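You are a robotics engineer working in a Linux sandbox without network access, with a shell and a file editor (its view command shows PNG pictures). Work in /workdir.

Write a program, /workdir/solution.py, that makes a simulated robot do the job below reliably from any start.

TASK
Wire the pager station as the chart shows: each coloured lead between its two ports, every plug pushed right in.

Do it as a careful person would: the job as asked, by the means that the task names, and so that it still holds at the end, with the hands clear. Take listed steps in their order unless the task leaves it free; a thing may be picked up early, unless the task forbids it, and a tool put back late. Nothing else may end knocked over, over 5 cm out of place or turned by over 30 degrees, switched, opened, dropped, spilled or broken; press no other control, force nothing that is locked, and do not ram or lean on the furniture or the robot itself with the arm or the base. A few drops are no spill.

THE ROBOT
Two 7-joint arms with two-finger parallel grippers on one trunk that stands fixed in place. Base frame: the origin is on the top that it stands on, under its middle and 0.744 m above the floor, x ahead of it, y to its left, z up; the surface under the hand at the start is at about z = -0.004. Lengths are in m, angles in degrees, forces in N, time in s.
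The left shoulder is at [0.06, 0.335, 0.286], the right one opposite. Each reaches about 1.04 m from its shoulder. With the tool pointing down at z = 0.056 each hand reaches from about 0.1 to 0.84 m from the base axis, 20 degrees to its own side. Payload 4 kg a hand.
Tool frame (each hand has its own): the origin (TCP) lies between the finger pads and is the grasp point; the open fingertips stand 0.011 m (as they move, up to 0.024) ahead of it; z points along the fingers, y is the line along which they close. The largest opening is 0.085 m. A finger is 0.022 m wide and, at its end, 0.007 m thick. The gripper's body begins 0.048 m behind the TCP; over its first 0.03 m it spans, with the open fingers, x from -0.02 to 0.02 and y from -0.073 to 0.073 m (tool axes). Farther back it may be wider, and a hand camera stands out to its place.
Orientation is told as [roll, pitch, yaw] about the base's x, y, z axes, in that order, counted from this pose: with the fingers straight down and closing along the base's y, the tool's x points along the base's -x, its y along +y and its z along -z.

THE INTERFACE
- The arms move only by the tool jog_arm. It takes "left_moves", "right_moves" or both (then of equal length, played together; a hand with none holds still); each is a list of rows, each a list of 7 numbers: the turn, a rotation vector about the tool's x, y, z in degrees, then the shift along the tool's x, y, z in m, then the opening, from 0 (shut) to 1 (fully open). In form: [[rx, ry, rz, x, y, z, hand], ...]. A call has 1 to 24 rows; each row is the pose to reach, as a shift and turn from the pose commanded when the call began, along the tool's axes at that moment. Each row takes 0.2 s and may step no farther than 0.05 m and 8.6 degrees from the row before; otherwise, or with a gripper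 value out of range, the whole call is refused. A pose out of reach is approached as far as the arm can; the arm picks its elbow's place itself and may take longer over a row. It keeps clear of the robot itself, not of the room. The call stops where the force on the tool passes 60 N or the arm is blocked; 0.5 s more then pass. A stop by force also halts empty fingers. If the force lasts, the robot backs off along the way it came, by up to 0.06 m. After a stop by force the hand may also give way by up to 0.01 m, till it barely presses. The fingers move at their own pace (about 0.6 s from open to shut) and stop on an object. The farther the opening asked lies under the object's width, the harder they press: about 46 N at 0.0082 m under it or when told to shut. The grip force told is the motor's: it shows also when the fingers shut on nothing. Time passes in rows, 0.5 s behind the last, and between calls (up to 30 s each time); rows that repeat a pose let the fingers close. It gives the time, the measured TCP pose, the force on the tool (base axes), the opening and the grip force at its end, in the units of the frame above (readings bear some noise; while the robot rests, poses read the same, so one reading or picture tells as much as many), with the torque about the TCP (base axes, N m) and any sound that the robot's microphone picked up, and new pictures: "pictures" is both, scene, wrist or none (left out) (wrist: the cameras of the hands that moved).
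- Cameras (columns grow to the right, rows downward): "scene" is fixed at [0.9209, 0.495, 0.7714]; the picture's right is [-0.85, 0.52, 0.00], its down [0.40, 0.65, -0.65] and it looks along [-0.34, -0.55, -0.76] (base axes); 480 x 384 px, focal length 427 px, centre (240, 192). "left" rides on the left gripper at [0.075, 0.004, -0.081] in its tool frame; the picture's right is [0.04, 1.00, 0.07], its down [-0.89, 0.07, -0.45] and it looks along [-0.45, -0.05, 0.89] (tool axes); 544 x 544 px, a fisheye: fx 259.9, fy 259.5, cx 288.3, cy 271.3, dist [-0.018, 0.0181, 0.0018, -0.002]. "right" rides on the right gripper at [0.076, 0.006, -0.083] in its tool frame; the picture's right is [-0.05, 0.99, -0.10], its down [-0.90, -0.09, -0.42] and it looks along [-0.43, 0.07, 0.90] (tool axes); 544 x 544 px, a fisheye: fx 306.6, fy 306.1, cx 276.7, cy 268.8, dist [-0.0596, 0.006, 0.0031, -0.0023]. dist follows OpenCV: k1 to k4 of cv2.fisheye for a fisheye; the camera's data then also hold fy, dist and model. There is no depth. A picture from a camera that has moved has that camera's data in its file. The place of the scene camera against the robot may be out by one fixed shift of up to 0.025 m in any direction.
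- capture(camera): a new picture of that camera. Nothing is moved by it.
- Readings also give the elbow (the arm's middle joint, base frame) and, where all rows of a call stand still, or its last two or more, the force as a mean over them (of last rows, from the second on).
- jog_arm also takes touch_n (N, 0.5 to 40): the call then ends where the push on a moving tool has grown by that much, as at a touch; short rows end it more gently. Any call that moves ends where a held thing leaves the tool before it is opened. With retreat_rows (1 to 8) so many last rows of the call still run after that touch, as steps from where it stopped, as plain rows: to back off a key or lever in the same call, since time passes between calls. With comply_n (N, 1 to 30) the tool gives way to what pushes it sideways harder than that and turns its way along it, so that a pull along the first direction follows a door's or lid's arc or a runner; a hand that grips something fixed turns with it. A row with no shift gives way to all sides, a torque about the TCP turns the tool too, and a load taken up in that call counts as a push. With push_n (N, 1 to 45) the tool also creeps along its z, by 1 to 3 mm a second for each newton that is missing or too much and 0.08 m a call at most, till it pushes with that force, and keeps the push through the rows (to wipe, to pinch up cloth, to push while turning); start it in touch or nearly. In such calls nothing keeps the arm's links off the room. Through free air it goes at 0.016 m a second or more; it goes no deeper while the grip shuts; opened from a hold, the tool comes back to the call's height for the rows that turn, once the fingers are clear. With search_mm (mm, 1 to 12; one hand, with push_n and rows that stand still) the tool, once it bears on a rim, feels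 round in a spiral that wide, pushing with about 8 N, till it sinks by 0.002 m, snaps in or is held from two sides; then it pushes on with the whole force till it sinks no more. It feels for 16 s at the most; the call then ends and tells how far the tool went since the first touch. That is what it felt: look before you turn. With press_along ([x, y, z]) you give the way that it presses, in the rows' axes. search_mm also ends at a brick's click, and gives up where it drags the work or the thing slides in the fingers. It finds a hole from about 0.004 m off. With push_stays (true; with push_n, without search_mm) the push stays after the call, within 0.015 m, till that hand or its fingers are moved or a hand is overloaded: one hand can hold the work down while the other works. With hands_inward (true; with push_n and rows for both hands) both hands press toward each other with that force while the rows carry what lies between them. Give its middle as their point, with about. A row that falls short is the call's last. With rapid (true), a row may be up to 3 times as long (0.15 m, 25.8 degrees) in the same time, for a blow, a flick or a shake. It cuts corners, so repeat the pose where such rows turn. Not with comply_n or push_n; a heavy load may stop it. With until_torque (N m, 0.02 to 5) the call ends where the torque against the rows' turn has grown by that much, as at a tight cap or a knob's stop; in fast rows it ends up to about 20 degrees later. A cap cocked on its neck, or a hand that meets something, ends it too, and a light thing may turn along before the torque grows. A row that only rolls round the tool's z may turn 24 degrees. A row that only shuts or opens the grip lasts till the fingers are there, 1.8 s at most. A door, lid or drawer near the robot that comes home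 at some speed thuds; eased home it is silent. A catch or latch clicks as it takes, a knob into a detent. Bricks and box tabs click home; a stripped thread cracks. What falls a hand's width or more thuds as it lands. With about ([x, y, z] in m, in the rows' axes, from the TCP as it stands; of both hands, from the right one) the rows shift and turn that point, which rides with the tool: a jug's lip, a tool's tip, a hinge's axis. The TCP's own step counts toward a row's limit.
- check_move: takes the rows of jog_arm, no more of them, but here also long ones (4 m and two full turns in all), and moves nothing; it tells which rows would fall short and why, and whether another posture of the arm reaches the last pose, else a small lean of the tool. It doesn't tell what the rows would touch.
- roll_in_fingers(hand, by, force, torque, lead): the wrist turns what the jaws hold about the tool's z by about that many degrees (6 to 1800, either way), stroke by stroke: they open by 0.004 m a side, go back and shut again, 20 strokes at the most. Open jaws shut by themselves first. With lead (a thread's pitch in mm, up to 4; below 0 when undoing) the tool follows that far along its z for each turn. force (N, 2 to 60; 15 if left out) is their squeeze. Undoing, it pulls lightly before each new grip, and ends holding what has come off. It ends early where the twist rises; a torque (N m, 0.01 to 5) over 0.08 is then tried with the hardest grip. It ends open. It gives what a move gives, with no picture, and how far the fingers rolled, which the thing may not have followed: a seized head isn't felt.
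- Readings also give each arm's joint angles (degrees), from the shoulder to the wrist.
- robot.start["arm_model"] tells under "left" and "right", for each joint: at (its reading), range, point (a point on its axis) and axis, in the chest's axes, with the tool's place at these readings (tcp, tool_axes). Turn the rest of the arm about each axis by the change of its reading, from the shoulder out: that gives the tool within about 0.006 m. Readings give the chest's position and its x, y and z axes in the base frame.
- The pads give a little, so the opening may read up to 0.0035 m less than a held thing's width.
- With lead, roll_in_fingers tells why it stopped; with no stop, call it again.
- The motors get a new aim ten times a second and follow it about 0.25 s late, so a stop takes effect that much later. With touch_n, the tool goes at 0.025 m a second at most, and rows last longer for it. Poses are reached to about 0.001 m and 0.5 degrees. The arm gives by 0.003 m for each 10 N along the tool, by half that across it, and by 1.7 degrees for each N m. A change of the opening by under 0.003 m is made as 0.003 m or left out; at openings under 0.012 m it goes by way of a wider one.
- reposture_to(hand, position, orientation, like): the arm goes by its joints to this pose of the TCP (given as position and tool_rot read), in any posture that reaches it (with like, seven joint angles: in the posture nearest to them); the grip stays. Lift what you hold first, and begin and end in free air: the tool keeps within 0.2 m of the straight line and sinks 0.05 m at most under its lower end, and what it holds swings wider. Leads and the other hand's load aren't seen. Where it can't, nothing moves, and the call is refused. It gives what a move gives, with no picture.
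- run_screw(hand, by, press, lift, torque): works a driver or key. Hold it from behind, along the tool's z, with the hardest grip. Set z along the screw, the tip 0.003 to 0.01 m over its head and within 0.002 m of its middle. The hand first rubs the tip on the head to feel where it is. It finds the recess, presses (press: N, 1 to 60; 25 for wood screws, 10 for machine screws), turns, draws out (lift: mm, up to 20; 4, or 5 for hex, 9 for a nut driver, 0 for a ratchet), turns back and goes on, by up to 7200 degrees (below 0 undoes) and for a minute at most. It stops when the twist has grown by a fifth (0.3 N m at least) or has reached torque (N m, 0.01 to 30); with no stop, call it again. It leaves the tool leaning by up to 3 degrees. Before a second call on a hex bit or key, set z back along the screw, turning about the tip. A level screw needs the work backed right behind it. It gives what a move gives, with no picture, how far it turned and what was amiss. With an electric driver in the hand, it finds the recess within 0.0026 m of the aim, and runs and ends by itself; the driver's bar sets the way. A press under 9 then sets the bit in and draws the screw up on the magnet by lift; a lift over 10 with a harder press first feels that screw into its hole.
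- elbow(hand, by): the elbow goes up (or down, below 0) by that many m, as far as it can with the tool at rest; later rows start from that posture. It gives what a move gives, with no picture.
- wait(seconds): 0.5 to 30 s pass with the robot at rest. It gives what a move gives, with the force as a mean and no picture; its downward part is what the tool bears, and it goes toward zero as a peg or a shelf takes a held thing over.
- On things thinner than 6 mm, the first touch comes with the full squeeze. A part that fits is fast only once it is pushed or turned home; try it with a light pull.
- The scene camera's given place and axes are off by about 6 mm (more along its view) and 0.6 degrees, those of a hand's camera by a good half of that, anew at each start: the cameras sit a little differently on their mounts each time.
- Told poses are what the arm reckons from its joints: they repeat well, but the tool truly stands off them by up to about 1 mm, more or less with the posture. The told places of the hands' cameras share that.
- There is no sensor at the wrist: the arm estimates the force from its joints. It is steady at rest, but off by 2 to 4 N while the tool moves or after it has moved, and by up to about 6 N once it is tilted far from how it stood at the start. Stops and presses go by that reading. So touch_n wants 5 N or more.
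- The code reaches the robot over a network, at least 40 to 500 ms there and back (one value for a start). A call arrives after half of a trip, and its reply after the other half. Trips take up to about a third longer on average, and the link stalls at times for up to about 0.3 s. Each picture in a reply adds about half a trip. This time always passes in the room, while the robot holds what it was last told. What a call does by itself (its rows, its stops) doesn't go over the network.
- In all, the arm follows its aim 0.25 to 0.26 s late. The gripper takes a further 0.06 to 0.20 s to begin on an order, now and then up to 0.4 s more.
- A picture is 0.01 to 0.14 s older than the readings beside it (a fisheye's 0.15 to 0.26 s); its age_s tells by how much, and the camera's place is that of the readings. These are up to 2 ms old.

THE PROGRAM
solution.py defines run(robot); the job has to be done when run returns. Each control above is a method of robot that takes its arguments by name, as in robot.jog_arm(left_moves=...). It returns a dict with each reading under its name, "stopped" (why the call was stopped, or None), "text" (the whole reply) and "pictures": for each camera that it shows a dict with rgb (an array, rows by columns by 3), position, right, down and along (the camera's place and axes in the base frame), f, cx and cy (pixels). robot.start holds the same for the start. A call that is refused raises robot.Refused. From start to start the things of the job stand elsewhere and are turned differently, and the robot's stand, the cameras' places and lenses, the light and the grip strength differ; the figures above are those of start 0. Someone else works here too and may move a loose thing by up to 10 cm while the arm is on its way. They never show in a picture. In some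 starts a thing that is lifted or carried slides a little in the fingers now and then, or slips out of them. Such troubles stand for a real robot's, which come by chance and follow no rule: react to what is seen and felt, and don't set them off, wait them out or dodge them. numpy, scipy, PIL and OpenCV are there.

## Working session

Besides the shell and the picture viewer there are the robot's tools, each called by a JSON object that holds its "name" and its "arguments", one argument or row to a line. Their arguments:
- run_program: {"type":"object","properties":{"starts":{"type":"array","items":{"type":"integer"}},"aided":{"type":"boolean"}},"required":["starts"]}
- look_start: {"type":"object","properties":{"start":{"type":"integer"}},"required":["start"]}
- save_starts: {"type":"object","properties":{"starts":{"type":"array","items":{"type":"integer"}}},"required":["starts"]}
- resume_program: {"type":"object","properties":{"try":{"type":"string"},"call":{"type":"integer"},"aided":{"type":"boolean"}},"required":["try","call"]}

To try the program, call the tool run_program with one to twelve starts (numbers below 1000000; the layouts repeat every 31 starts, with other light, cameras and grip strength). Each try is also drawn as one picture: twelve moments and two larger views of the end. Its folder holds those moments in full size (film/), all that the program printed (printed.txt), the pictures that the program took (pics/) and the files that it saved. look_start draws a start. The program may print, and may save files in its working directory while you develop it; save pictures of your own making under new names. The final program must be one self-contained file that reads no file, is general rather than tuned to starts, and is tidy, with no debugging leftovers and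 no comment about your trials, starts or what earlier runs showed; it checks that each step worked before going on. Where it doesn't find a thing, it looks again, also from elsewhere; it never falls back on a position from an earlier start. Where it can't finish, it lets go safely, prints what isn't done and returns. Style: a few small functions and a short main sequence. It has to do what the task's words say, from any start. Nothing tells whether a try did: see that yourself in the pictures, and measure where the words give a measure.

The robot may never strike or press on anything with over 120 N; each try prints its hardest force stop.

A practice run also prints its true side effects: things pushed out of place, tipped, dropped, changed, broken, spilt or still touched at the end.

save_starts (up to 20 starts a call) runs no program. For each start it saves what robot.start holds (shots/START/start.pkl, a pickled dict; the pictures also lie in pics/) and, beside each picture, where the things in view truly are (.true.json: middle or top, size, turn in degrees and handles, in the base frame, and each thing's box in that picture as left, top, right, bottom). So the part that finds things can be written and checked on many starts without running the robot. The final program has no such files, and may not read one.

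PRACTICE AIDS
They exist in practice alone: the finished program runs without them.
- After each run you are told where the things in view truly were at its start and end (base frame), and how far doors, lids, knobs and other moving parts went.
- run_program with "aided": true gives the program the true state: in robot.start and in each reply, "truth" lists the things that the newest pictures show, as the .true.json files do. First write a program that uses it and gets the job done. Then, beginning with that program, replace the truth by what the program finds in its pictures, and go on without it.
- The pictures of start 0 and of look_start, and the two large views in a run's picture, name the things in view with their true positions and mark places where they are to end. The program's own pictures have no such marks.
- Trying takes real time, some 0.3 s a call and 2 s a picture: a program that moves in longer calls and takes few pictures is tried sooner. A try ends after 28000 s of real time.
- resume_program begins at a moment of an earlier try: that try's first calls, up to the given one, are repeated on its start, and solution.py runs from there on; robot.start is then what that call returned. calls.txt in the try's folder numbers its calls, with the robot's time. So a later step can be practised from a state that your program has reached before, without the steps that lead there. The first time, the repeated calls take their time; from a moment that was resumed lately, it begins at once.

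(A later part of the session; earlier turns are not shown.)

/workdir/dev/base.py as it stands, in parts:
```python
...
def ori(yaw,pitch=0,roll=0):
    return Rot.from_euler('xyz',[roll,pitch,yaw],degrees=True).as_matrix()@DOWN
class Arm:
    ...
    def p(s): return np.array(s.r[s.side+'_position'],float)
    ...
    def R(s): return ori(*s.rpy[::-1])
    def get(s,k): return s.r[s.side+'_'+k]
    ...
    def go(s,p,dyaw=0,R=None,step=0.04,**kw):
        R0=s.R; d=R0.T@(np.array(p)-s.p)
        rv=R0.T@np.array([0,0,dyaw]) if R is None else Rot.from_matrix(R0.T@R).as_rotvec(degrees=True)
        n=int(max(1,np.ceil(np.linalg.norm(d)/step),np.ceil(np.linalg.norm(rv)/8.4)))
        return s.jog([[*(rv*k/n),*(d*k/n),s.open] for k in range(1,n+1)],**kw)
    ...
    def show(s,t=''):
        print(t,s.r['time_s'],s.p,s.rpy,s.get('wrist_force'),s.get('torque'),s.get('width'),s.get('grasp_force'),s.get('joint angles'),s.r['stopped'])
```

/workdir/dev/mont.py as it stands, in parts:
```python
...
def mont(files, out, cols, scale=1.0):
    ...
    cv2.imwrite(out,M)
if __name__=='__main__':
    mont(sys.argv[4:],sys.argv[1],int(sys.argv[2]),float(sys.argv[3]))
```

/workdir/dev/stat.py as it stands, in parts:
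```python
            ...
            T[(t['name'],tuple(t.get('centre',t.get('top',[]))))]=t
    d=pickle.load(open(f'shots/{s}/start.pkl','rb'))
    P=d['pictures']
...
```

View /workdir/dev/m.png

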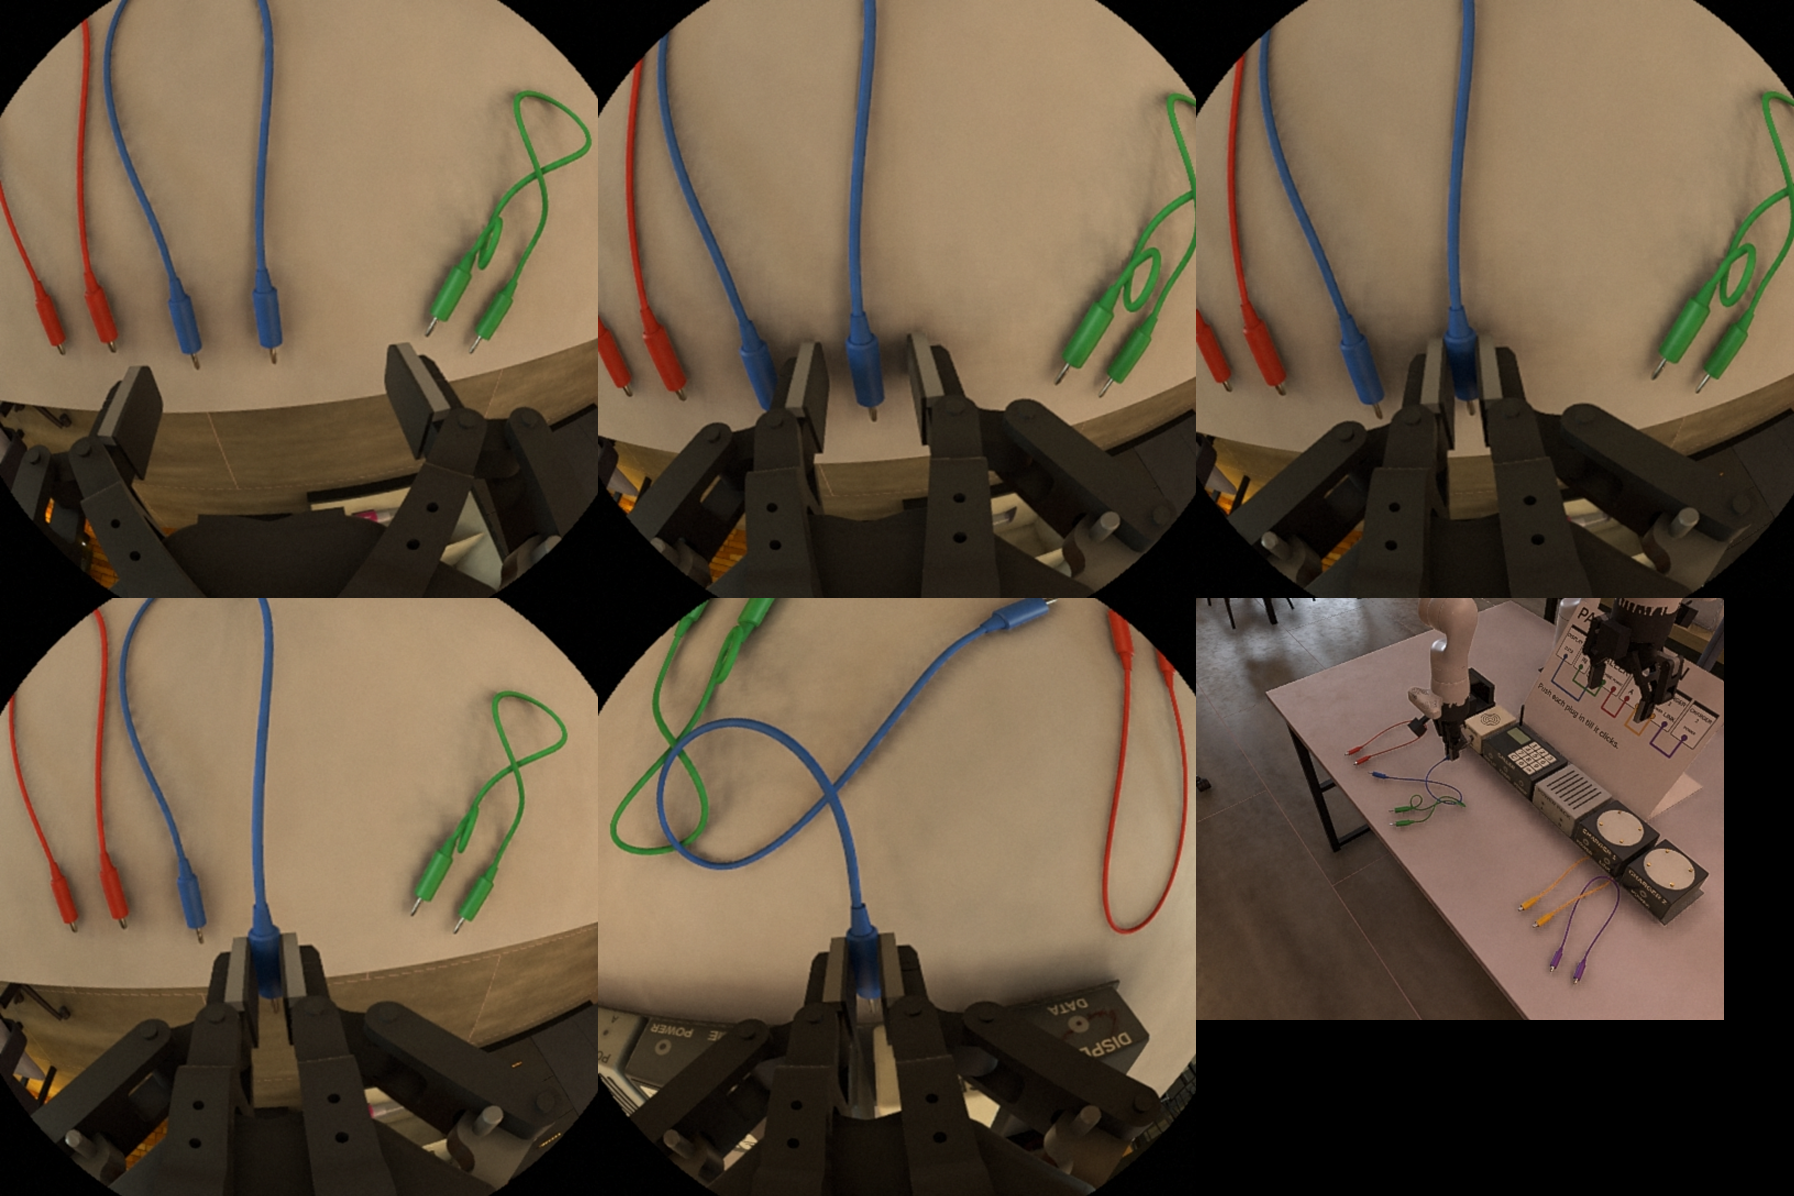

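```bash
cd /workdir; cat > dev/cam.py <<'E'
import numpy as np, cv2, json
class Cam:
    def __init__(s,d,rgb=None):
        s.p=np.array(d['position'],float); R=np.array([d['right'],d['down'],d['along']],float).T
        u,_,vt=np.linalg.svd(R); s.R=u@vt
        s.f=np.array([d['f'],d.get('fy',d['f'])]); s.c=np.array([d['cx'],d['cy']]); s.k=np.array(d.get('dist',[0,0,0,0])); s.fish=d.get('model')=='fisheye'
        s.rgb=d.get('rgb',rgb)
    def proj(s,P):
        q=(np.asarray(P)-s.p)@s.R
        if not s.fish: return q[...,:2]/q[...,2:]*s.f+s.c
        r=np.maximum(np.hypot(q[...,0],q[...,1]),1e-9); t=np.arctan2(r,q[...,2]); t2=t*t
        td=t*(1+t2*(s.k[0]+t2*(s.k[1]+t2*(s.k[2]+t2*s.k[3]))))
        return q[...,:2]*(td/r)[...,None]*s.f+s.c
    def ray(s,uv):
        m=(np.asarray(uv,float)-s.c)/s.f; td=np.linalg.norm(m,axis=-1); t=td.copy()
        for _ in range(20):
            t2=t*t; t=td/(1+t2*(s.k[0]+t2*(s.k[1]+t2*(s.k[2]+t2*s.k[3]))))
        return np.concatenate([m*(np.sin(t)/np.maximum(td,1e-9))[...,None],np.cos(t)[...,None]],-1)@s.R.T
    def plane(s,o,u,v,nu,nv):
        P=np.array(o)+np.arange(nu)[None,:,None]*np.array(u)+np.arange(nv)[:,None,None]*np.array(v)
        uv=s.proj(P).astype(np.float32)
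        return cv2.remap(s.rgb,uv[...,0],uv[...,1],cv2.INTER_CUBIC)
def load(path):
    return Cam(json.load(open(path+'.json')),cv2.imread(path+'.png')[...,::-1].copy())
E
python3 - <<'E'
import sys; sys.path.insert(0,'dev')
from cam import *; from mont import mont
g=lambda i:(255*(i/255.)**0.6).astype(np.uint8)
a=cv2.imread('runs/003_start0/pics/009_right.png')[220:440,80:440]
b=cv2.imread('runs/003_start0/pics/011_right.png')[230:450,0:360]
c=cv2.imread('runs/003_start0/pics/005_right.png')[290:510,80:440]
d=cv2.imread('runs/003_start0/pics/016_right.png')[260:480,80:440]
mont([g(a),g(b),g(c),g(d)],'dev/m.png',2,2.6)
E
```

```text
(no output)
```

View /workdir/dev/m.png

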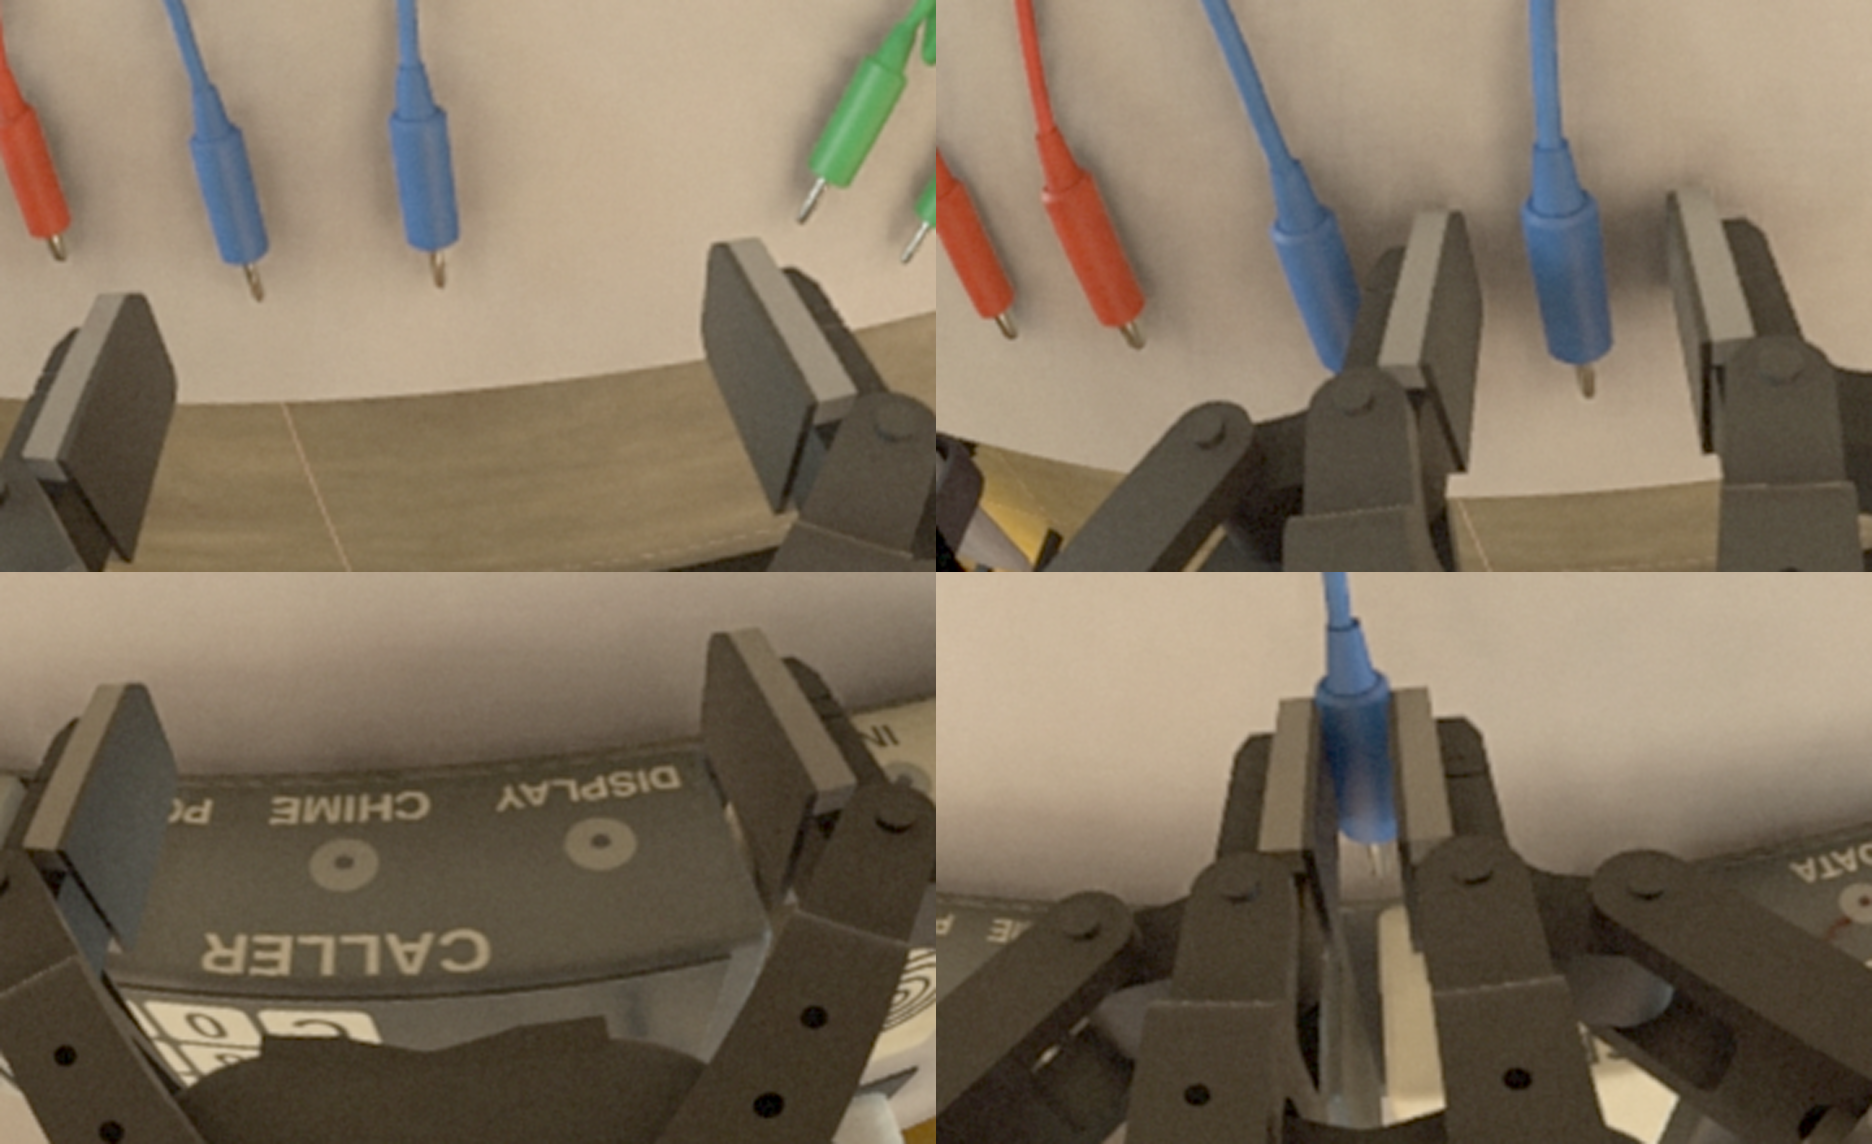

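```bash
cd /workdir; cat dev/base.py > solution.py; cat >> solution.py <<'E'
def run(robot):
    st=[t for t in robot.start['truth'] if t['name']=='pager station'][0]
    yaw=st['yaw']-90; c=np.array(st['centre']); c[2]=st['foot_top_z'][0]
    n=np.array([np.cos(np.radians(yaw)),np.sin(np.radians(yaw)),0]); u=np.array([-n[1],n[0],0]); z=np.array([0,0,1.])
    for side,sg in (('right',-1),('left',1)):
        a=Arm(robot,side)
        a.r=robot.wait(seconds=0.5)
        def shot():
            a.r=robot.wait(seconds=0.5); robot.capture(camera=side); a.show()
        if side=='right':
            b=Arm(robot,'left'); b.go([0.45,0.45,0.3])
        k=c+u*(-0.07 if side=='right' else 0.15)
        a.go(k+n*0.05+z*0.2); shot()
        a.go(k+n*0.05+z*0.2,sg*90); shot()
        a.go(k+n*0.05+z*0.2,sg*90+yaw); shot()
        a.go(k+n*0.15+z*0.15); shot()
        for dy,tilt in ((35,0),(-35,0),(0,25),(30,30),(-30,30),(0,0)):
            R=Rot.from_euler('z',dy,degrees=True).as_matrix()
            a.go(k+n*0.05+R@n*0.08+z*0.075,R=ori(180+yaw+dy,-tilt)); shot()
        for t in (-0.06,0.03,0.12,0.21,0.30):
            a.go(c+u*t*sg+n*0.12+z*0.075,R=ori(180+yaw)); shot()
        a.go([0.5,sg*0.45,0.25])
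E
```

```text
(no output)
```

{"name": "run_program", "arguments": {
  "starts": [0,3,33],
  "aided": true
}}

```text
start 0: the program ran to its end; ended at 111 s after 95 calls; force stops 0; side effects: none; picture: runs/004_start0/film.png
truly, at the start (base frame, m): blue station lead middle [0.585, -0.25, -0.001]; blue station plug middle [0.698, -0.215, 0.001], turned 95.0 degrees; blue station plug middle [0.701, -0.256, 0.001], turned 95.0 degrees; green station lead middle [0.622, -0.086, 0.01]; green station plug middle [0.702, -0.087, 0.001], turned 67.0 degrees; green station plug middle [0.687, -0.122, 0.001], turned -112.0 degrees; red station lead middle [0.583, -0.339, -0.001]; red station plug middle [0.693, -0.304, 0.001], turned 96.0 degrees; red station plug middle [0.697, -0.345, 0.001], turned 96.0 degrees; yellow station lead middle [0.479, 0.211, -0.001]; yellow station plug middle [0.592, 0.239, 0.001], turned -87.0 degrees; yellow station plug middle [0.594, 0.199, 0.001], turned -87.0 degrees; purple station lead middle [0.507, 0.272, 0.0]; purple station plug middle [0.599, 0.342, 0.001], turned 118.0 degrees; purple station plug middle [0.618, 0.307, 0.001], turned 118.0 degrees; pager station middle [0.386, -0.001, 0.058], turned 94.0 degrees
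truly, at the end (base frame, m): blue station lead middle [0.585, -0.25, -0.001]; blue station plug middle [0.698, -0.215, 0.001], turned 95.0 degrees; blue station plug middle [0.701, -0.256, 0.001], turned 95.0 degrees; green station lead middle [0.622, -0.086, 0.01]; green station plug middle [0.702, -0.087, 0.001], turned 67.0 degrees; green station plug middle [0.687, -0.122, 0.001], turned -112.0 degrees; red station lead middle [0.583, -0.339, -0.001]; red station plug middle [0.693, -0.304, 0.001], turned 96.0 degrees; red station plug middle [0.697, -0.345, 0.001], turned 96.0 degrees; yellow station lead middle [0.479, 0.211, -0.001]; yellow station plug middle [0.592, 0.239, 0.001], turned -87.0 degrees; yellow station plug middle [0.594, 0.199, 0.001], turned -87.0 degrees; purple station lead middle [0.507, 0.272, 0.0]; purple station plug middle [0.599, 0.342, 0.001], turned 118.0 degrees; purple station plug middle [0.618, 0.307, 0.001], turned 118.0 degrees
 44.5, -29.0] None
 54.4 [ 0.5268 -0.2921  0.0713] [ 1.00e-01 -1.00e-01 -1.76e+02] [-2.0, 1.3, -1.1] [-0.3, -0.13, 0.12] 0.0851 0.1 [-9.5, 40.6, -21.7, 99.7, 20.5, 43.7, -18.4] None
 61.7 [0.4257 0.1534 0.1955] [-0.1  0.  -0.1] [0.1, 0.3, -0.3] [-0.23, -0.1, 0.05] 0.0851 0.0 [-12.9, 31.7, -57.3, 102.4, 29.8, 62.6, 125.3] None
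 65.8 [0.4255 0.1525 0.1963] [ 0.  0. 90.] [0.0, 1.1, -0.9] [-0.24, -0.03, -0.07] 0.0851 0.0 [1.6, 23.9, -33.2, 102.8, 15.2, 57.8, 49.2] None
 70.2 [0.4253 0.1519 0.1959] [   0.     0.  -176.1] [-0.1, 0.3, -0.9] [-0.01, -0.12, 0.07] 0.0851 0.1 [17.9, 20.8, -10.5, 103.4, 4.4, 56.3, -34.1] None
 73.5 [0.5247 0.1583 0.1467] [   0.     0.  -176.1] [-1.6, 0.7, -1.6] [-0.06, -0.33, -0.09] 0.0851 0.0 [14.8, 34.6, -8.4, 90.0, 5.7, 55.8, -28.8] None
 77.2 [0.4881 0.2022 0.0705] [  -0.2    0.  -141. ] [-0.4, 1.1, -1.1] [-0.3, -0.15, -0.02] 0.0851 0.0 [17.6, 36.4, 1.6, 104.6, -1.3, 39.1, -54.3] None
 80.9 [0.4944 0.1111 0.0711] [  0.    0.2 149. ] [-0.7, 0.0, -1.9] [0.02, -0.2, 0.0] 0.0851 0.1 [15.2, 41.5, -17.9, 96.3, 16.8, 44.6, -9.9] None
 84.0 [0.5046 0.1575 0.0713] [-1.000e-01 -2.490e+01 -1.761e+02] [-0.3, 0.3, -0.9] [-0.09, -0.05, -0.03] 0.0851 0.1 [9.6, 54.9, -12.6, 70.8, 1.0, 78.2, -23.3] None
 86.8 [0.492  0.1967 0.0703] [   0.   -30.1 -145.8] [0.1, 0.7, -1.3] [-0.15, 0.04, -0.1] 0.0851 0.1 [-0.9, 52.1, -9.9, 80.3, -12.1, 71.8, -34.9] None
 90.3 [0.497  0.117  0.0718] [ 1.000e-01 -2.990e+01  1.539e+02] [1.6, 0.6, -0.2] [-0.06, 0.1, 0.11] 0.0851 0.0 [19.1, 61.8, -16.5, 58.3, 12.0, 91.5, -7.8] None
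 93.5 [0.5053 0.1579 0.0711] [ 1.00e-01 -2.00e-01 -1.76e+02] [-0.8, 0.7, -1.6] [-0.18, -0.17, 0.05] 0.0851 0.0 [14.5, 39.8, -9.8, 98.0, 8.8, 43.1, -32.5] None
 97.4 [ 0.51   -0.0518  0.0708] [-1.000e-01  0.000e+00 -1.761e+02] [-0.3, 1.0, -0.5] [-0.25, -0.11, 0.04] 0.0851 0.1 [36.6, 51.3, -7.3, 71.8, 7.0, 57.4, -48.9] None
 100.7 [0.5037 0.0365 0.0702] [-1.000e-01  0.000e+00 -1.761e+02] [-0.1, 0.9, -1.0] [-0.23, -0.06, 0.06] 0.0851 0.0 [28.2, 45.1, -9.0, 86.2, 8.6, 49.4, -44.1] None
 103.4 [0.4965 0.1269 0.0706] [ 0.00e+00  1.00e-01 -1.76e+02] [-0.7, 0.9, -1.1] [-0.13, -0.19, 0.01] 0.0851 0.2 [18.9, 40.0, -9.3, 97.5, 8.8, 43.1, -36.5] None
 105.9 [0.4909 0.2165 0.0709] [ 0.00e+00  1.00e-01 -1.76e+02] [0.3, 0.3, -0.5] [-0.01, 0.02, 0.05] 0.0851 0.1 [8.0, 36.8, -9.7, 104.9, 9.2, 39.0, -27.0] None
 108.5 [0.4845 0.307  0.071 ] [   0.     0.2 -176. ] [-0.6, 0.6, -1.1] [-0.05, -0.05, 0.09] 0.0851 0.0 [-4.1, 35.0, -10.1, 108.9, 9.7, 36.8, -16.0] None

start 3: the program ran to its end; ended at 112 s after 95 calls; force stops 0; side effects: none; picture: runs/004_start3/film.png
truly, at the start (base frame, m): blue station lead middle [0.622, -0.249, -0.001]; blue station plug middle [0.737, -0.22, 0.002], turned -86.0 degrees; blue station plug middle [0.74, -0.26, 0.002], turned -86.0 degrees; green station lead middle [0.601, -0.074, 0.0]; green station plug middle [0.71, -0.034, 0.002], turned -75.0 degrees; green station plug middle [0.72, -0.073, 0.002], turned -76.0 degrees; red station lead middle [0.615, -0.332, 0.0]; red station plug middle [0.728, -0.304, 0.002], turned 91.0 degrees; red station plug middle [0.729, -0.344, 0.002], turned 91.0 degrees; yellow station lead middle [0.572, 0.176, 0.0]; yellow station plug middle [0.685, 0.201, 0.002], turned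 94.0 degrees; yellow station plug middle [0.688, 0.161, 0.002], turned 94.0 degrees; purple station lead middle [0.548, 0.252, 0.0]; purple station plug middle [0.632, 0.332, 0.002], turned -53.0 degrees; purple station plug middle [0.656, 0.299, 0.002], turned -55.0 degrees; pager station middle [0.422, 0.016, 0.061], turned 97.0 degrees
truly, at the end (base frame, m): blue station lead middle [0.622, -0.249, -0.001]; blue station plug middle [0.737, -0.22, 0.002], turned -86.0 degrees; blue station plug middle [0.74, -0.26, 0.002], turned -86.0 degrees; green station lead middle [0.601, -0.074, 0.0]; green station plug middle [0.71, -0.034, 0.002], turned -75.0 degrees; green station plug middle [0.72, -0.073, 0.002], turned -76.0 degrees; red station lead middle [0.615, -0.332, 0.0]; red station plug middle [0.728, -0.304, 0.002], turned 91.0 degrees; red station plug middle [0.729, -0.344, 0.002], turned 91.0 degrees; yellow station lead middle [0.572, 0.176, 0.0]; yellow station plug middle [0.685, 0.201, 0.002], turned 94.0 degrees; yellow station plug middle [0.688, 0.161, 0.002], turned 94.0 degrees; purple station lead middle [0.548, 0.252, 0.0]; purple station plug middle [0.632, 0.332, 0.002], turned -53.0 degrees; purple station plug middle [0.656, 0.299, 0.002], turned -55.0 degrees
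5.5, 44.2, -1.7, 86.9, 1.5, 49.1, -10.8] None
 53.5 [ 0.5781 -0.2669  0.0707] [   0.2    0.3 -173.1] [0.7, 0.2, -0.4] [0.06, 0.16, -0.1] 0.0853 0.0 [5.7, 43.3, -2.0, 89.1, 2.1, 47.3, -1.7] None
 61.7 [0.4534 0.1725 0.1965] [0. 0. 0.] [0.9, 0.4, -0.3] [-0.22, 0.08, 0.1] 0.0853 0.1 [-15.3, 33.8, -57.0, 99.1, 31.1, 64.5, 128.8] None
 66.6 [0.4534 0.1709 0.1959] [ 0.2  0.  89.9] [0.1, 0.1, -0.3] [-0.09, 0.03, 0.13] 0.0853 0.0 [-1.2, 26.3, -32.8, 99.3, 16.1, 59.4, 52.9] None
 71.0 [0.4527 0.1706 0.1957] [ 1.000e-01  2.000e-01 -1.731e+02] [0.3, 1.8, 0.8] [-0.28, 0.05, 0.1] 0.0853 0.0 [15.5, 22.6, -8.8, 100.5, 4.0, 57.0, -32.7] None
 74.3 [0.5527 0.1827 0.1466] [ 1.000e-01  2.000e-01 -1.731e+02] [-0.2, 0.1, 1.1] [-0.19, -0.18, -0.06] 0.0853 0.1 [12.2, 36.5, -6.9, 86.3, 4.8, 57.3, -27.3] None
 78.0 [0.5132 0.2243 0.0708] [ 2.000e-01 -1.000e-01 -1.378e+02] [1.5, -0.3, 1.4] [-0.03, 0.14, 0.04] 0.0853 0.0 [14.5, 37.9, 2.6, 101.1, -2.7, 41.0, -52.6] None
 81.8 [0.5237 0.1337 0.0707] [-2.000e-01 -1.000e-01  1.517e+02] [1.0, -0.3, 0.7] [-0.11, 0.14, 0.04] 0.0853 0.1 [12.8, 43.1, -16.4, 92.3, 15.5, 46.9, -7.4] None
 85.0 [0.5329 0.1803 0.0709] [ 1.000e-01 -2.520e+01 -1.729e+02] [0.7, -1.8, -1.0] [0.11, 0.01, -0.04] 0.0853 0.2 [7.3, 57.3, -11.0, 65.1, -0.1, 81.5, -22.3] None
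 88.5 [0.5167 0.2198 0.0703] [   0.2  -29.9 -143. ] [0.3, -1.3, 0.5] [0.05, -0.15, 0.17] 0.0853 0.0 [-3.0, 53.7, -8.5, 76.0, -12.7, 74.2, -34.5] None
 92.8 [0.5271 0.1394 0.0712] [-1.000e-01 -3.000e+01  1.569e+02] [1.4, -1.0, 0.0] [0.0, -0.05, 0.0] 0.0853 0.1 [16.9, 64.4, -14.8, 51.9, 11.6, 95.1, -6.0] None
 96.0 [0.5318 0.1811 0.0715] [   0.2   -0.3 -173.1] [0.6, -1.3, -0.1] [0.04, 0.02, -0.07] 0.0853 0.0 [11.7, 41.3, -8.7, 94.3, 7.7, 45.2, -30.6] None
 99.1 [ 0.5496 -0.029   0.0696] [-1.000e-01  0.000e+00 -1.729e+02] [0.4, 0.9, 1.6] [-0.31, 0.17, 0.03] 0.0853 0.1 [33.2, 53.4, -6.2, 67.1, 5.9, 59.9, -47.0] None
 102.4 [0.5378 0.0593 0.0711] [   0.     0.2 -172.8] [2.0, 0.8, 1.0] [-0.3, 0.11, -0.02] 0.0853 0.1 [25.1, 46.6, -7.7, 82.4, 7.3, 51.4, -42.1] None
 105.0 [0.5262 0.1501 0.0706] [   0.     0.2 -172.8] [0.1, -1.6, 1.4] [0.04, -0.16, 0.05] 0.0853 0.1 [16.0, 41.6, -8.0, 93.6, 7.6, 45.1, -34.5] None
 107.7 [0.5157 0.2392 0.0716] [  -0.2   -0.2 -173.5] [1.1, -1.0, 0.7] [-0.05, -0.04, 0.02] 0.0853 0.0 [5.6, 38.5, -8.5, 100.5, 8.1, 41.9, -24.9] None
 110.2 [0.5046 0.3284 0.0703] [   0.     0.2 -173.1] [0.8, -0.4, -0.1] [-0.03, -0.02, -0.09] 0.0853 0.1 [-5.9, 36.6, -8.8, 105.2, 8.4, 38.7, -14.7] None

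start 33: the program ran to its end; ended at 110 s after 95 calls; force stops 0; side effects: none; picture: runs/004_start33/film.png
truly, at the start (base frame, m): blue station lead middle [0.53, -0.008, -0.001]; blue station plug middle [0.644, -0.044, 0.002], turned 62.0 degrees; blue station plug middle [0.625, -0.079, 0.002], turned 62.0 degrees; green station lead middle [0.591, -0.172, 0.013]; green station plug middle [0.672, -0.146, 0.002], turned 86.0 degrees; green station plug middle [0.669, -0.185, 0.002], turned -94.0 degrees; red station lead middle [0.572, -0.241, -0.001]; red station plug middle [0.686, -0.261, 0.002], turned -108.0 degrees; red station plug middle [0.675, -0.299, 0.002], turned -107.0 degrees; yellow station lead middle [0.615, 0.282, -0.001]; yellow station plug middle [0.732, 0.287, 0.002], turned 80.0 degrees; yellow station plug middle [0.725, 0.247, 0.002], turned 80.0 degrees; purple station lead middle [0.506, 0.147, -0.001]; purple station plug middle [0.587, 0.23, 0.002], turned 124.0 degrees; purple station plug middle [0.61, 0.197, 0.002], turned 124.0 degrees; pager station middle [0.427, 0.054, 0.061], turned 91.0 degrees
truly, at the end (base frame, m): blue station lead middle [0.53, -0.008, -0.001]; blue station plug middle [0.644, -0.044, 0.002], turned 62.0 degrees; blue station plug middle [0.625, -0.079, 0.002], turned 62.0 degrees; green station lead middle [0.591, -0.172, 0.013]; green station plug middle [0.672, -0.146, 0.002], turned 86.0 degrees; green station plug middle [0.669, -0.185, 0.002], turned -94.0 degrees; red station lead middle [0.572, -0.241, -0.001]; red station plug middle [0.686, -0.261, 0.002], turned -108.0 degrees; red station plug middle [0.675, -0.299, 0.002], turned -107.0 degrees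; yellow station lead middle [0.615, 0.282, -0.001]; yellow station plug middle [0.732, 0.287, 0.002], turned 80.0 degrees; yellow station plug middle [0.725, 0.247, 0.002], turned 80.0 degrees; purple station lead middle [0.506, 0.147, -0.001]; purple station plug middle [0.587, 0.23, 0.002], turned 124.0 degrees; purple station plug middle [0.61, 0.197, 0.002], turned 124.0 degrees
ne
 52.9 [ 0.552  -0.244   0.0713] [  -0.2    0.  -179. ] [-1.1, 0.8, 0.7] [-0.16, -0.09, -0.18] 0.0853 0.2 [6.0, 41.4, -5.9, 93.7, 5.2, 45.2, -13.0] None
 60.9 [0.4744 0.2047 0.1966] [ 0.   0.  -0.1] [0.1, -0.9, 0.2] [0.09, 0.0, 0.01] 0.0853 0.1 [-19.4, 35.0, -56.7, 97.3, 31.7, 65.4, 133.8] None
 65.9 [0.474  0.2043 0.1957] [ 0.2  0.1 89.9] [-0.3, -1.7, -0.7] [0.26, -0.08, -0.09] 0.0853 0.0 [-5.9, 27.3, -32.6, 97.7, 16.3, 60.0, 58.0] None
 70.1 [0.4747 0.2052 0.1951] [ 1.000e-01  2.000e-01 -1.792e+02] [0.1, -1.3, 0.4] [0.08, -0.05, -0.05] 0.0853 0.1 [9.6, 23.7, -9.8, 98.8, 4.6, 57.6, -21.8] None
 72.6 [0.5745 0.2065 0.1466] [ 1.000e-01  2.000e-01 -1.792e+02] [-0.9, 0.2, -1.8] [-0.07, -0.3, 0.0] 0.0853 0.1 [8.6, 38.3, -8.0, 82.9, 5.7, 58.9, -18.7] None
 75.5 [0.5391 0.2517 0.0713] [ 1.000e-01  0.000e+00 -1.441e+02] [-1.0, -1.0, 0.8] [0.0, -0.13, -0.09] 0.0853 0.1 [10.1, 39.7, 1.6, 96.9, -1.5, 43.4, -43.6] None
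 79.5 [0.5407 0.1604 0.0709] [ -0.2   0.  146.4] [0.6, 0.8, 0.8] [-0.17, 0.06, -0.16] 0.0853 0.0 [9.0, 43.8, -17.1, 91.1, 16.3, 47.6, 0.9] None
 82.8 [0.5543 0.2062 0.0705] [-1.000e-01 -2.500e+01 -1.792e+02] [-0.9, -0.4, 0.2] [-0.02, -0.39, -0.16] 0.0853 0.1 [6.7, 59.7, -10.2, 59.3, 2.7, 85.8, -15.3] None
 85.6 [0.5435 0.2458 0.0707] [-1.000e-01 -3.020e+01 -1.489e+02] [0.1, -1.2, -0.8] [0.11, -0.02, -0.16] 0.0853 0.0 [-3.3, 58.0, -7.6, 65.8, -9.7, 82.3, -29.8] None
 89.1 [0.5442 0.1659 0.0716] [  0.2 -29.8 150.9] [0.1, 0.4, -0.1] [-0.04, -0.04, -0.08] 0.0853 0.1 [16.5, 64.6, -12.1, 50.5, 12.9, 95.7, 2.1] None
 92.3 [0.554  0.2068 0.0714] [-2.00e-01 -1.00e-01 -1.79e+02] [-0.6, -0.8, -1.2] [0.13, -0.18, -0.09] 0.0853 0.1 [8.4, 42.8, -9.0, 91.1, 8.7, 47.0, -22.1] None
 96.2 [ 0.5485 -0.0036  0.0709] [   0.     0.3 -178.9] [0.6, -1.1, -0.3] [0.03, 0.13, 0.0] 0.0853 0.0 [30.7, 51.3, -7.0, 71.8, 6.7, 57.1, -39.9] None
 99.5 [0.5466 0.0855 0.0713] [ 1.000e-01 -3.000e-01 -1.789e+02] [0.6, -0.1, -0.3] [-0.08, 0.11, -0.08] 0.0853 0.1 [22.0, 46.3, -7.6, 83.0, 6.7, 51.3, -32.6] None
 102.2 [0.5458 0.1762 0.0709] [ 0.000e+00  1.000e-01 -1.791e+02] [0.1, -1.0, 0.3] [0.13, -0.06, -0.04] 0.0853 0.1 [11.4, 42.7, -9.8, 91.5, 9.1, 46.4, -25.9] None
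 104.8 [0.5432 0.266  0.0708] [ 0.000e+00  1.000e-01 -1.791e+02] [0.0, -2.3, 1.1] [0.29, -0.02, -0.03] 0.0853 0.1 [0.9, 40.7, -10.1, 96.2, 9.5, 43.8, -16.4] None
 107.3 [0.5418 0.356  0.0713] [ 0.000e+00  1.000e-01 -1.791e+02] [-0.7, -0.8, 0.8] [0.15, -0.22, -0.01] 0.0853 0.0 [-10.0, 40.2, -10.5, 97.3, 9.8, 43.4, -6.1] None
```

```bash
cd /workdir; ls runs/004_start0/pics/*.png | xargs -n1 basename | tr '\n' ' '; cat > dev/fing.py <<'E'
import sys; sys.path.insert(0,'dev')
from cam import *; from mont import mont; from base import ori
import pickle
from scipy.optimize import least_squares
d=pickle.load(open('shots/0/start.pkl','rb'))
c=Cam(d['pictures']['right']); R=ori(*d['right_tool_rot'][::-1]); p=np.array(d['right_position'])
c.p=R.T@(c.p-p); c.R=R.T@c.R
print(c.p)
# hand-picked corners from the zoom (x/2.6+80, y/2.6+220)
px=np.array([(100,295),(25,456),(62,461),(133,561),(760,238),(855,398),(818,403),(777,510)])/2.6+[80,220]-0.3
w=0.0426
def pts(t,top,tip): return np.array([(.011,-w-t,tip),(.011,-w-t,top),(.011,-w-.00125,top),(-.011,-w,top),(.011,w+t,tip),(.011,w+t,top),(.011,w+.00125,top),(-.011,w,top)])
f=lambda x:(c.proj(pts(x[3],-0.0265,x[4])-x[:3])-px).ravel()
r=least_squares(f,[0,0,0,.0075,.009],x_scale=1e-3); print(r.x*1000,r.fun.round(1))
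im=cv2.imread('runs/003_start0/pics/009_right.png'); im=(255*(im/255.)**0.6).astype(np.uint8); S=8
im=cv2.resize(im,None,fx=S,fy=S,interpolation=cv2.INTER_CUBIC)
for sg in (-1,1):
  for y in (w,w+r.x[3]):
    q=c.proj(np.array([(.011,sg*y,.011),(-.011,sg*y,.011),(-.011,sg*y,-.0265),(.011,sg*y,-.0265)])-r.x[:3])
    cv2.polylines(im,[((q+.5)*S).astype(np.int32)],True,(0,255,0),1)
mont([im[310*S:440*S,75*S:165*S],im[300*S:430*S,335*S:425*S]],'dev/m.png',2)
E
python3 dev/fing.py
```

```text
000_left.png 000_right.png 000_scene.png 006_right.png 010_right.png 013_right.png 017_right.png 020_right.png 024_right.png 027_right.png 031_right.png 034_right.png 038_right.png 041_right.png 045_right.png 048_right.png 052_right.png 055_right.png 062_left.png 065_left.png 069_left.png 072_left.png 076_left.png 079_left.png 083_left.png 086_left.png 090_left.png 093_left.png 097_left.png 100_left.png 104_left.png 107_left.png 111_left.png [ 0.07696625  0.00590947 -0.08252427]
[-2.19864006  1.77795668  0.59226409  6.32359184  7.11183809] [ 0.6  0.2  0.5  0.  -1.1 -0.7  0.9  1.1  0.   0.1  0.4 -2.1 -0.2 -0.5
 -0.9  2.6]
```

View /workdir/dev/m.png

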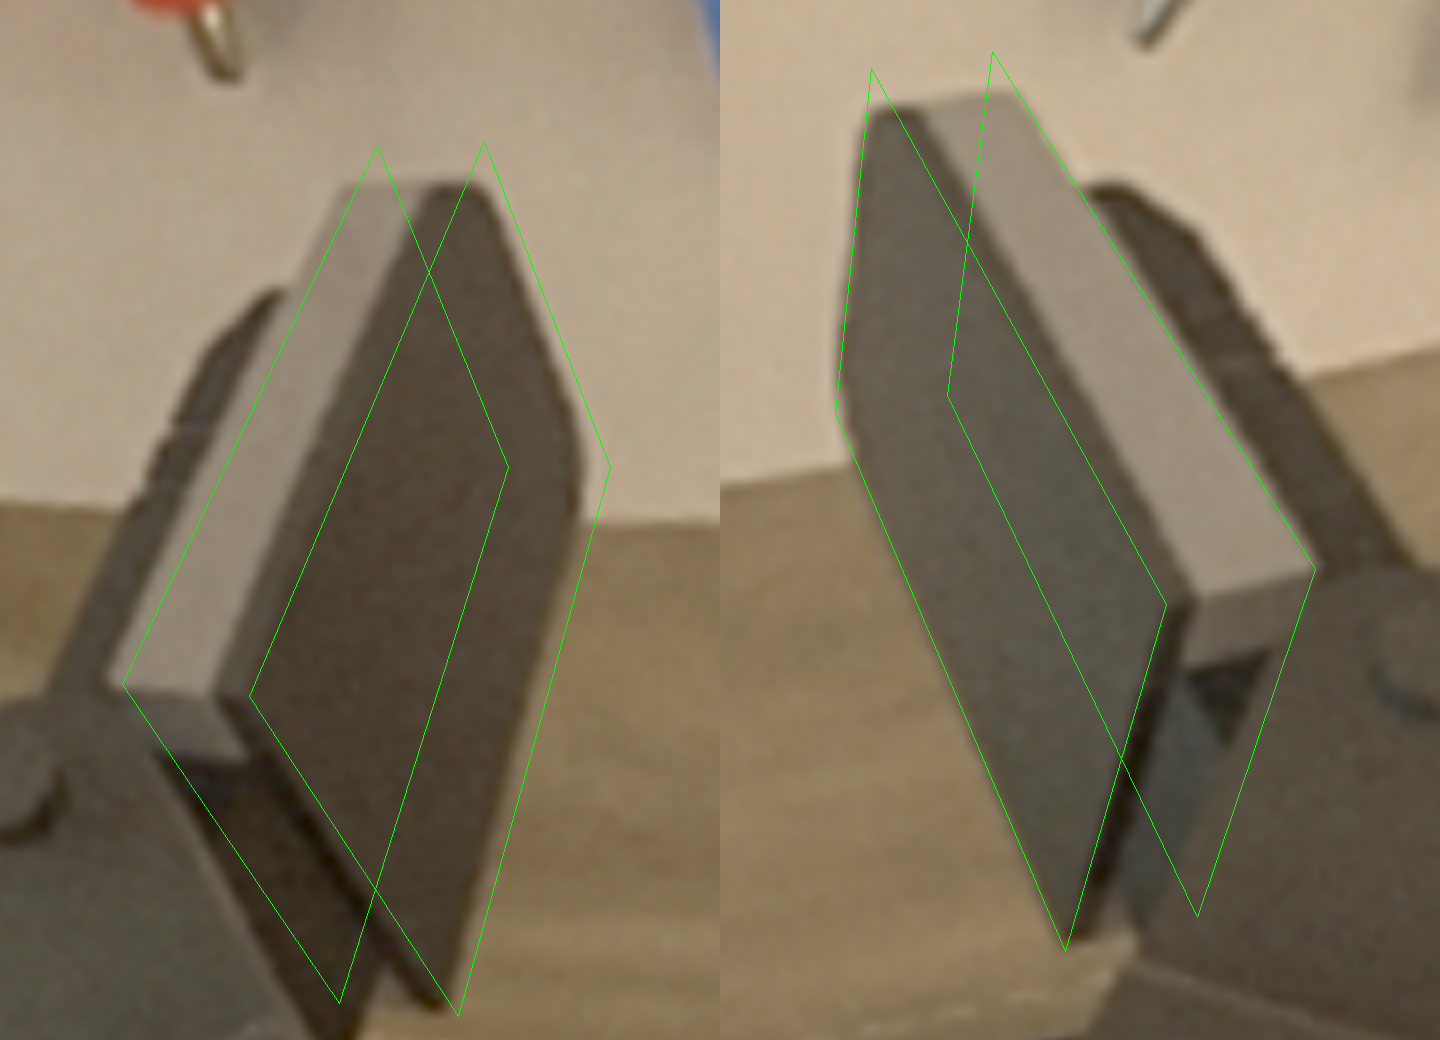

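```bash
cd /workdir; cat > dev/ba.py <<'E'
import sys; sys.path.insert(0,'dev')
from cam import *; from mont import mont
import glob,pickle,copy,itertools
from scipy.optimize import least_squares
from scipy.spatial.transform import Rotation as Rot
ST={0:([.386,-.001,-.004],4),3:([.422,.016,-.004],7),33:([.427,.054,-.004],1)}
sift=cv2.SIFT_create(contrastThreshold=0.02); out={}
def fix(c,x):
    c=copy.copy(c); c.p=c.p+c.R@x[:3]; c.R=c.R@Rot.from_rotvec(x[3:]).as_matrix(); return c
if __name__=='__main__':
  for s,(c0,yaw) in ST.items():
    c0=np.array(c0); n=np.array([np.cos(np.radians(yaw)),np.sin(np.radians(yaw)),0]); u=np.array([-n[1],n[0],0]); z=np.array([0,0,1.])
    for side in ('right','left'):
        cams=[load(f[:-4]) for f in sorted(glob.glob(f'runs/004_start{s}/pics/*_{side}.png'))[1:]]
        obs=[]
        res=0.0005
        for o,eu,ev,nu,nv in ((c0-u*.37-n*.06+z*.062,u*res,n*res,1480,240),(c0-u*.37+n*.052+z*.07,u*res,-z*res,1480,140)):
            F=[]
            for c in cams:
                g=cv2.cvtColor(c.plane(o,eu,ev,nu,nv),cv2.COLOR_RGB2GRAY); F.append(g)
            for i,j in itertools.permutations(range(len(cams)),2):
                if i>j: continue
                k=cv2.goodFeaturesToTrack(F[i],150,0.05,10)
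                if k is None: continue
                for x,y in k[:,0].astype(int):
                    r=10;m=24
                    if x<r+m or y<r+m or x>=nu-r-m or y>=nv-r-m: continue
                    P=o+x*eu+y*ev
                    if max(np.linalg.norm(P-cams[i].p),np.linalg.norm(P-cams[j].p))>0.3: continue
                    M=cv2.matchTemplate(F[j][y-r-m:y+r+m+1,x-r-m:x+r+m+1],F[i][y-r:y+r+1,x-r:x+r+1],cv2.TM_CCOEFF_NORMED)
                    _,v,_,(a,b)=cv2.minMaxLoc(M)
                    if v<0.93 or min(a,b)<3 or max(a,b)>2*m-3: continue
                    M2=M.copy(); M2[b-3:b+4,a-3:a+4]=0
                    if M2.max()>v-0.15: continue
                    sub=lambda l,c,r:0.5*(l-r)/(l-2*c+r)
                    Q=P+(a-m+sub(*M[b,a-1:a+2]))*eu+(b-m+sub(*M[b-1:b+2,a]))*ev
                    ui,uj=cams[i].proj(P),cams[j].proj(Q)
                    if np.linalg.norm(ui-uj)<3: continue
                    obs.append((i,j,cams[i].ray(ui)@cams[i].R,cams[j].ray(uj)@cams[j].R))
        I=np.array([o[0] for o in obs]);J=np.array([o[1] for o in obs]);A=np.array([o[2] for o in obs]);B=np.array([o[3] for o in obs])
        def f(x):
            cs=[fix(c,x) for c in cams]; Ps=np.array([c.p for c in cs]); Rs=np.array([c.R for c in cs])
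            a=np.einsum('nij,nj->ni',Rs[I],A); b=np.einsum('nij,nj->ni',Rs[J],B); m=np.cross(a,b); m/=np.linalg.norm(m,axis=1)[:,None]
            return ((Ps[I]-Ps[J])*m).sum(1)*1000
        r=least_squares(f,np.zeros(6),x_scale=1e-3,loss='cauchy',f_scale=0.3)
        print(s,side,len(obs),(r.x[:3]*1000).round(2),np.degrees(r.x[3:]).round(2),np.median(abs(f(np.zeros(6)))).round(2),np.median(abs(r.fun)).round(3))
        out[s,side]=r.x
  pickle.dump(out,open('dev/ba.pkl','wb'))
E
python3 dev/ba.py
```

```text
0 right 963 [1.86 2.09 1.54] [-0.04  0.13 -0.13] 0.99 0.096
0 left 687 [ 0.77 -0.36 -3.76] [0.09 0.12 0.2 ] 0.47 0.136
3 right 515 [0.95 2.18 2.75] [ 0.18 -0.25  0.36] 0.21 0.102
3 left 678 [-0.22  2.68 -2.88] [ 0.12 -0.1  -0.04] 0.3 0.116
33 right 660 [1.71 1.99 1.02] [ 0.12 -0.27  0.13] 0.44 0.119
33 left 260 [-0.48 -1.2   0.78] [-0.25  0.47  0.22] 0.41 0.162
```

```bash
cd /workdir; cat > dev/fing2.py <<'E'
import sys; sys.path.insert(0,'dev')
from ba import *; from base import ori
from scipy.ndimage import map_coordinates
X=pickle.load(open('dev/ba.pkl','rb'))
ims=[]
for (s,side),x in X.items():
    d=pickle.load(open(f'shots/{s}/start.pkl','rb'))
    c=Cam(d['pictures'][side]); R=ori(*d[side+'_tool_rot'][::-1]); p=np.array(d[side+'_position']); w=d[side+'_width']/2
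    c=fix(c,x); c.p=R.T@(c.p-p); c.R=R.T@c.R
    fs=sorted(glob.glob(f'runs/004_start{s}/pics/*_{side}.png'))
    c.rgb=cv2.imread(fs[1]); g=c.rgb.mean(2)
    res=[]
    for sg in (-1,1):
        im=c.plane((-.016,sg*w,.016),(1e-4,0,0),(0,0,-1e-4),320,480); im=(255*(im/255.)**0.6).astype(np.uint8)
        cv2.rectangle(im,(50,50),(270,425),(0,255,0),1); ims.append(im)
        def edge(a,b,n):
            t=np.linspace(-.003,.003,121); P=np.linspace(a,b,20)[:,None]+t[None,:,None]*np.array(n)
            uv=c.proj(P); pr=map_coordinates(g,[uv[...,1],uv[...,0]],order=3).mean(0); dd=abs(np.gradient(pr)); return round(t[dd.argmax()]*1000,2)
        res+=[edge((-.006,sg*w,.011),(.006,sg*w,.011),(0,0,1)),edge((-.011,sg*w,.005),(-.011,sg*w,-.008),(-1,0,0)),edge((-.011,sg*w,-.01),(-.011,sg*w,-.023),(-1,0,0)),edge((.011,sg*(w+.001),.008),(.011,sg*(w+.005),.008),(0,0,1)),edge((.011,sg*(w+.002),-.0265),(.011,sg*(w+.005),-.0265),(0,0,-1))]
    print(s,side,c.p.round(4),w,np.array(res))
mont(ims,'dev/m.png',6,0.8)
E
python3 dev/fing2.py
```

```text
0 right [ 0.0743  0.0077 -0.0822] 0.04255 [-1.05 -0.15  0.   -1.45  0.9  -0.5   0.   -0.1  -1.2   0.7 ]
0 left [ 0.0772  0.0055 -0.0839] 0.04255 [ 1.25  0.95  1.   -0.1  -0.25 -1.65 -1.75 -1.95 -0.3  -0.45]
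3 right [ 0.075  -0.0018 -0.0793] 0.04265 [-0.75 -0.25 -0.15 -1.05  0.55 -0.6  -0.15 -0.2  -1.1   0.5 ]
3 left [ 0.0821 -0.0046 -0.0883] 0.04265 [ 1.    0.85  1.1  -0.6  -0.05 -0.3  -0.45 -0.6  -0.1  -0.1 ]
33 right [ 0.0747  0.0069 -0.0824] 0.04265 [ 0.6   0.35  0.4  -0.5  -0.15  0.    0.05 -0.2  -0.35 -0.15]
33 left [ 0.0826 -0.0005 -0.0844] 0.04265 [-0.45 -1.05 -1.2   0.05 -0.6   0.45  0.15  0.1  -0.2  -0.3 ]
```

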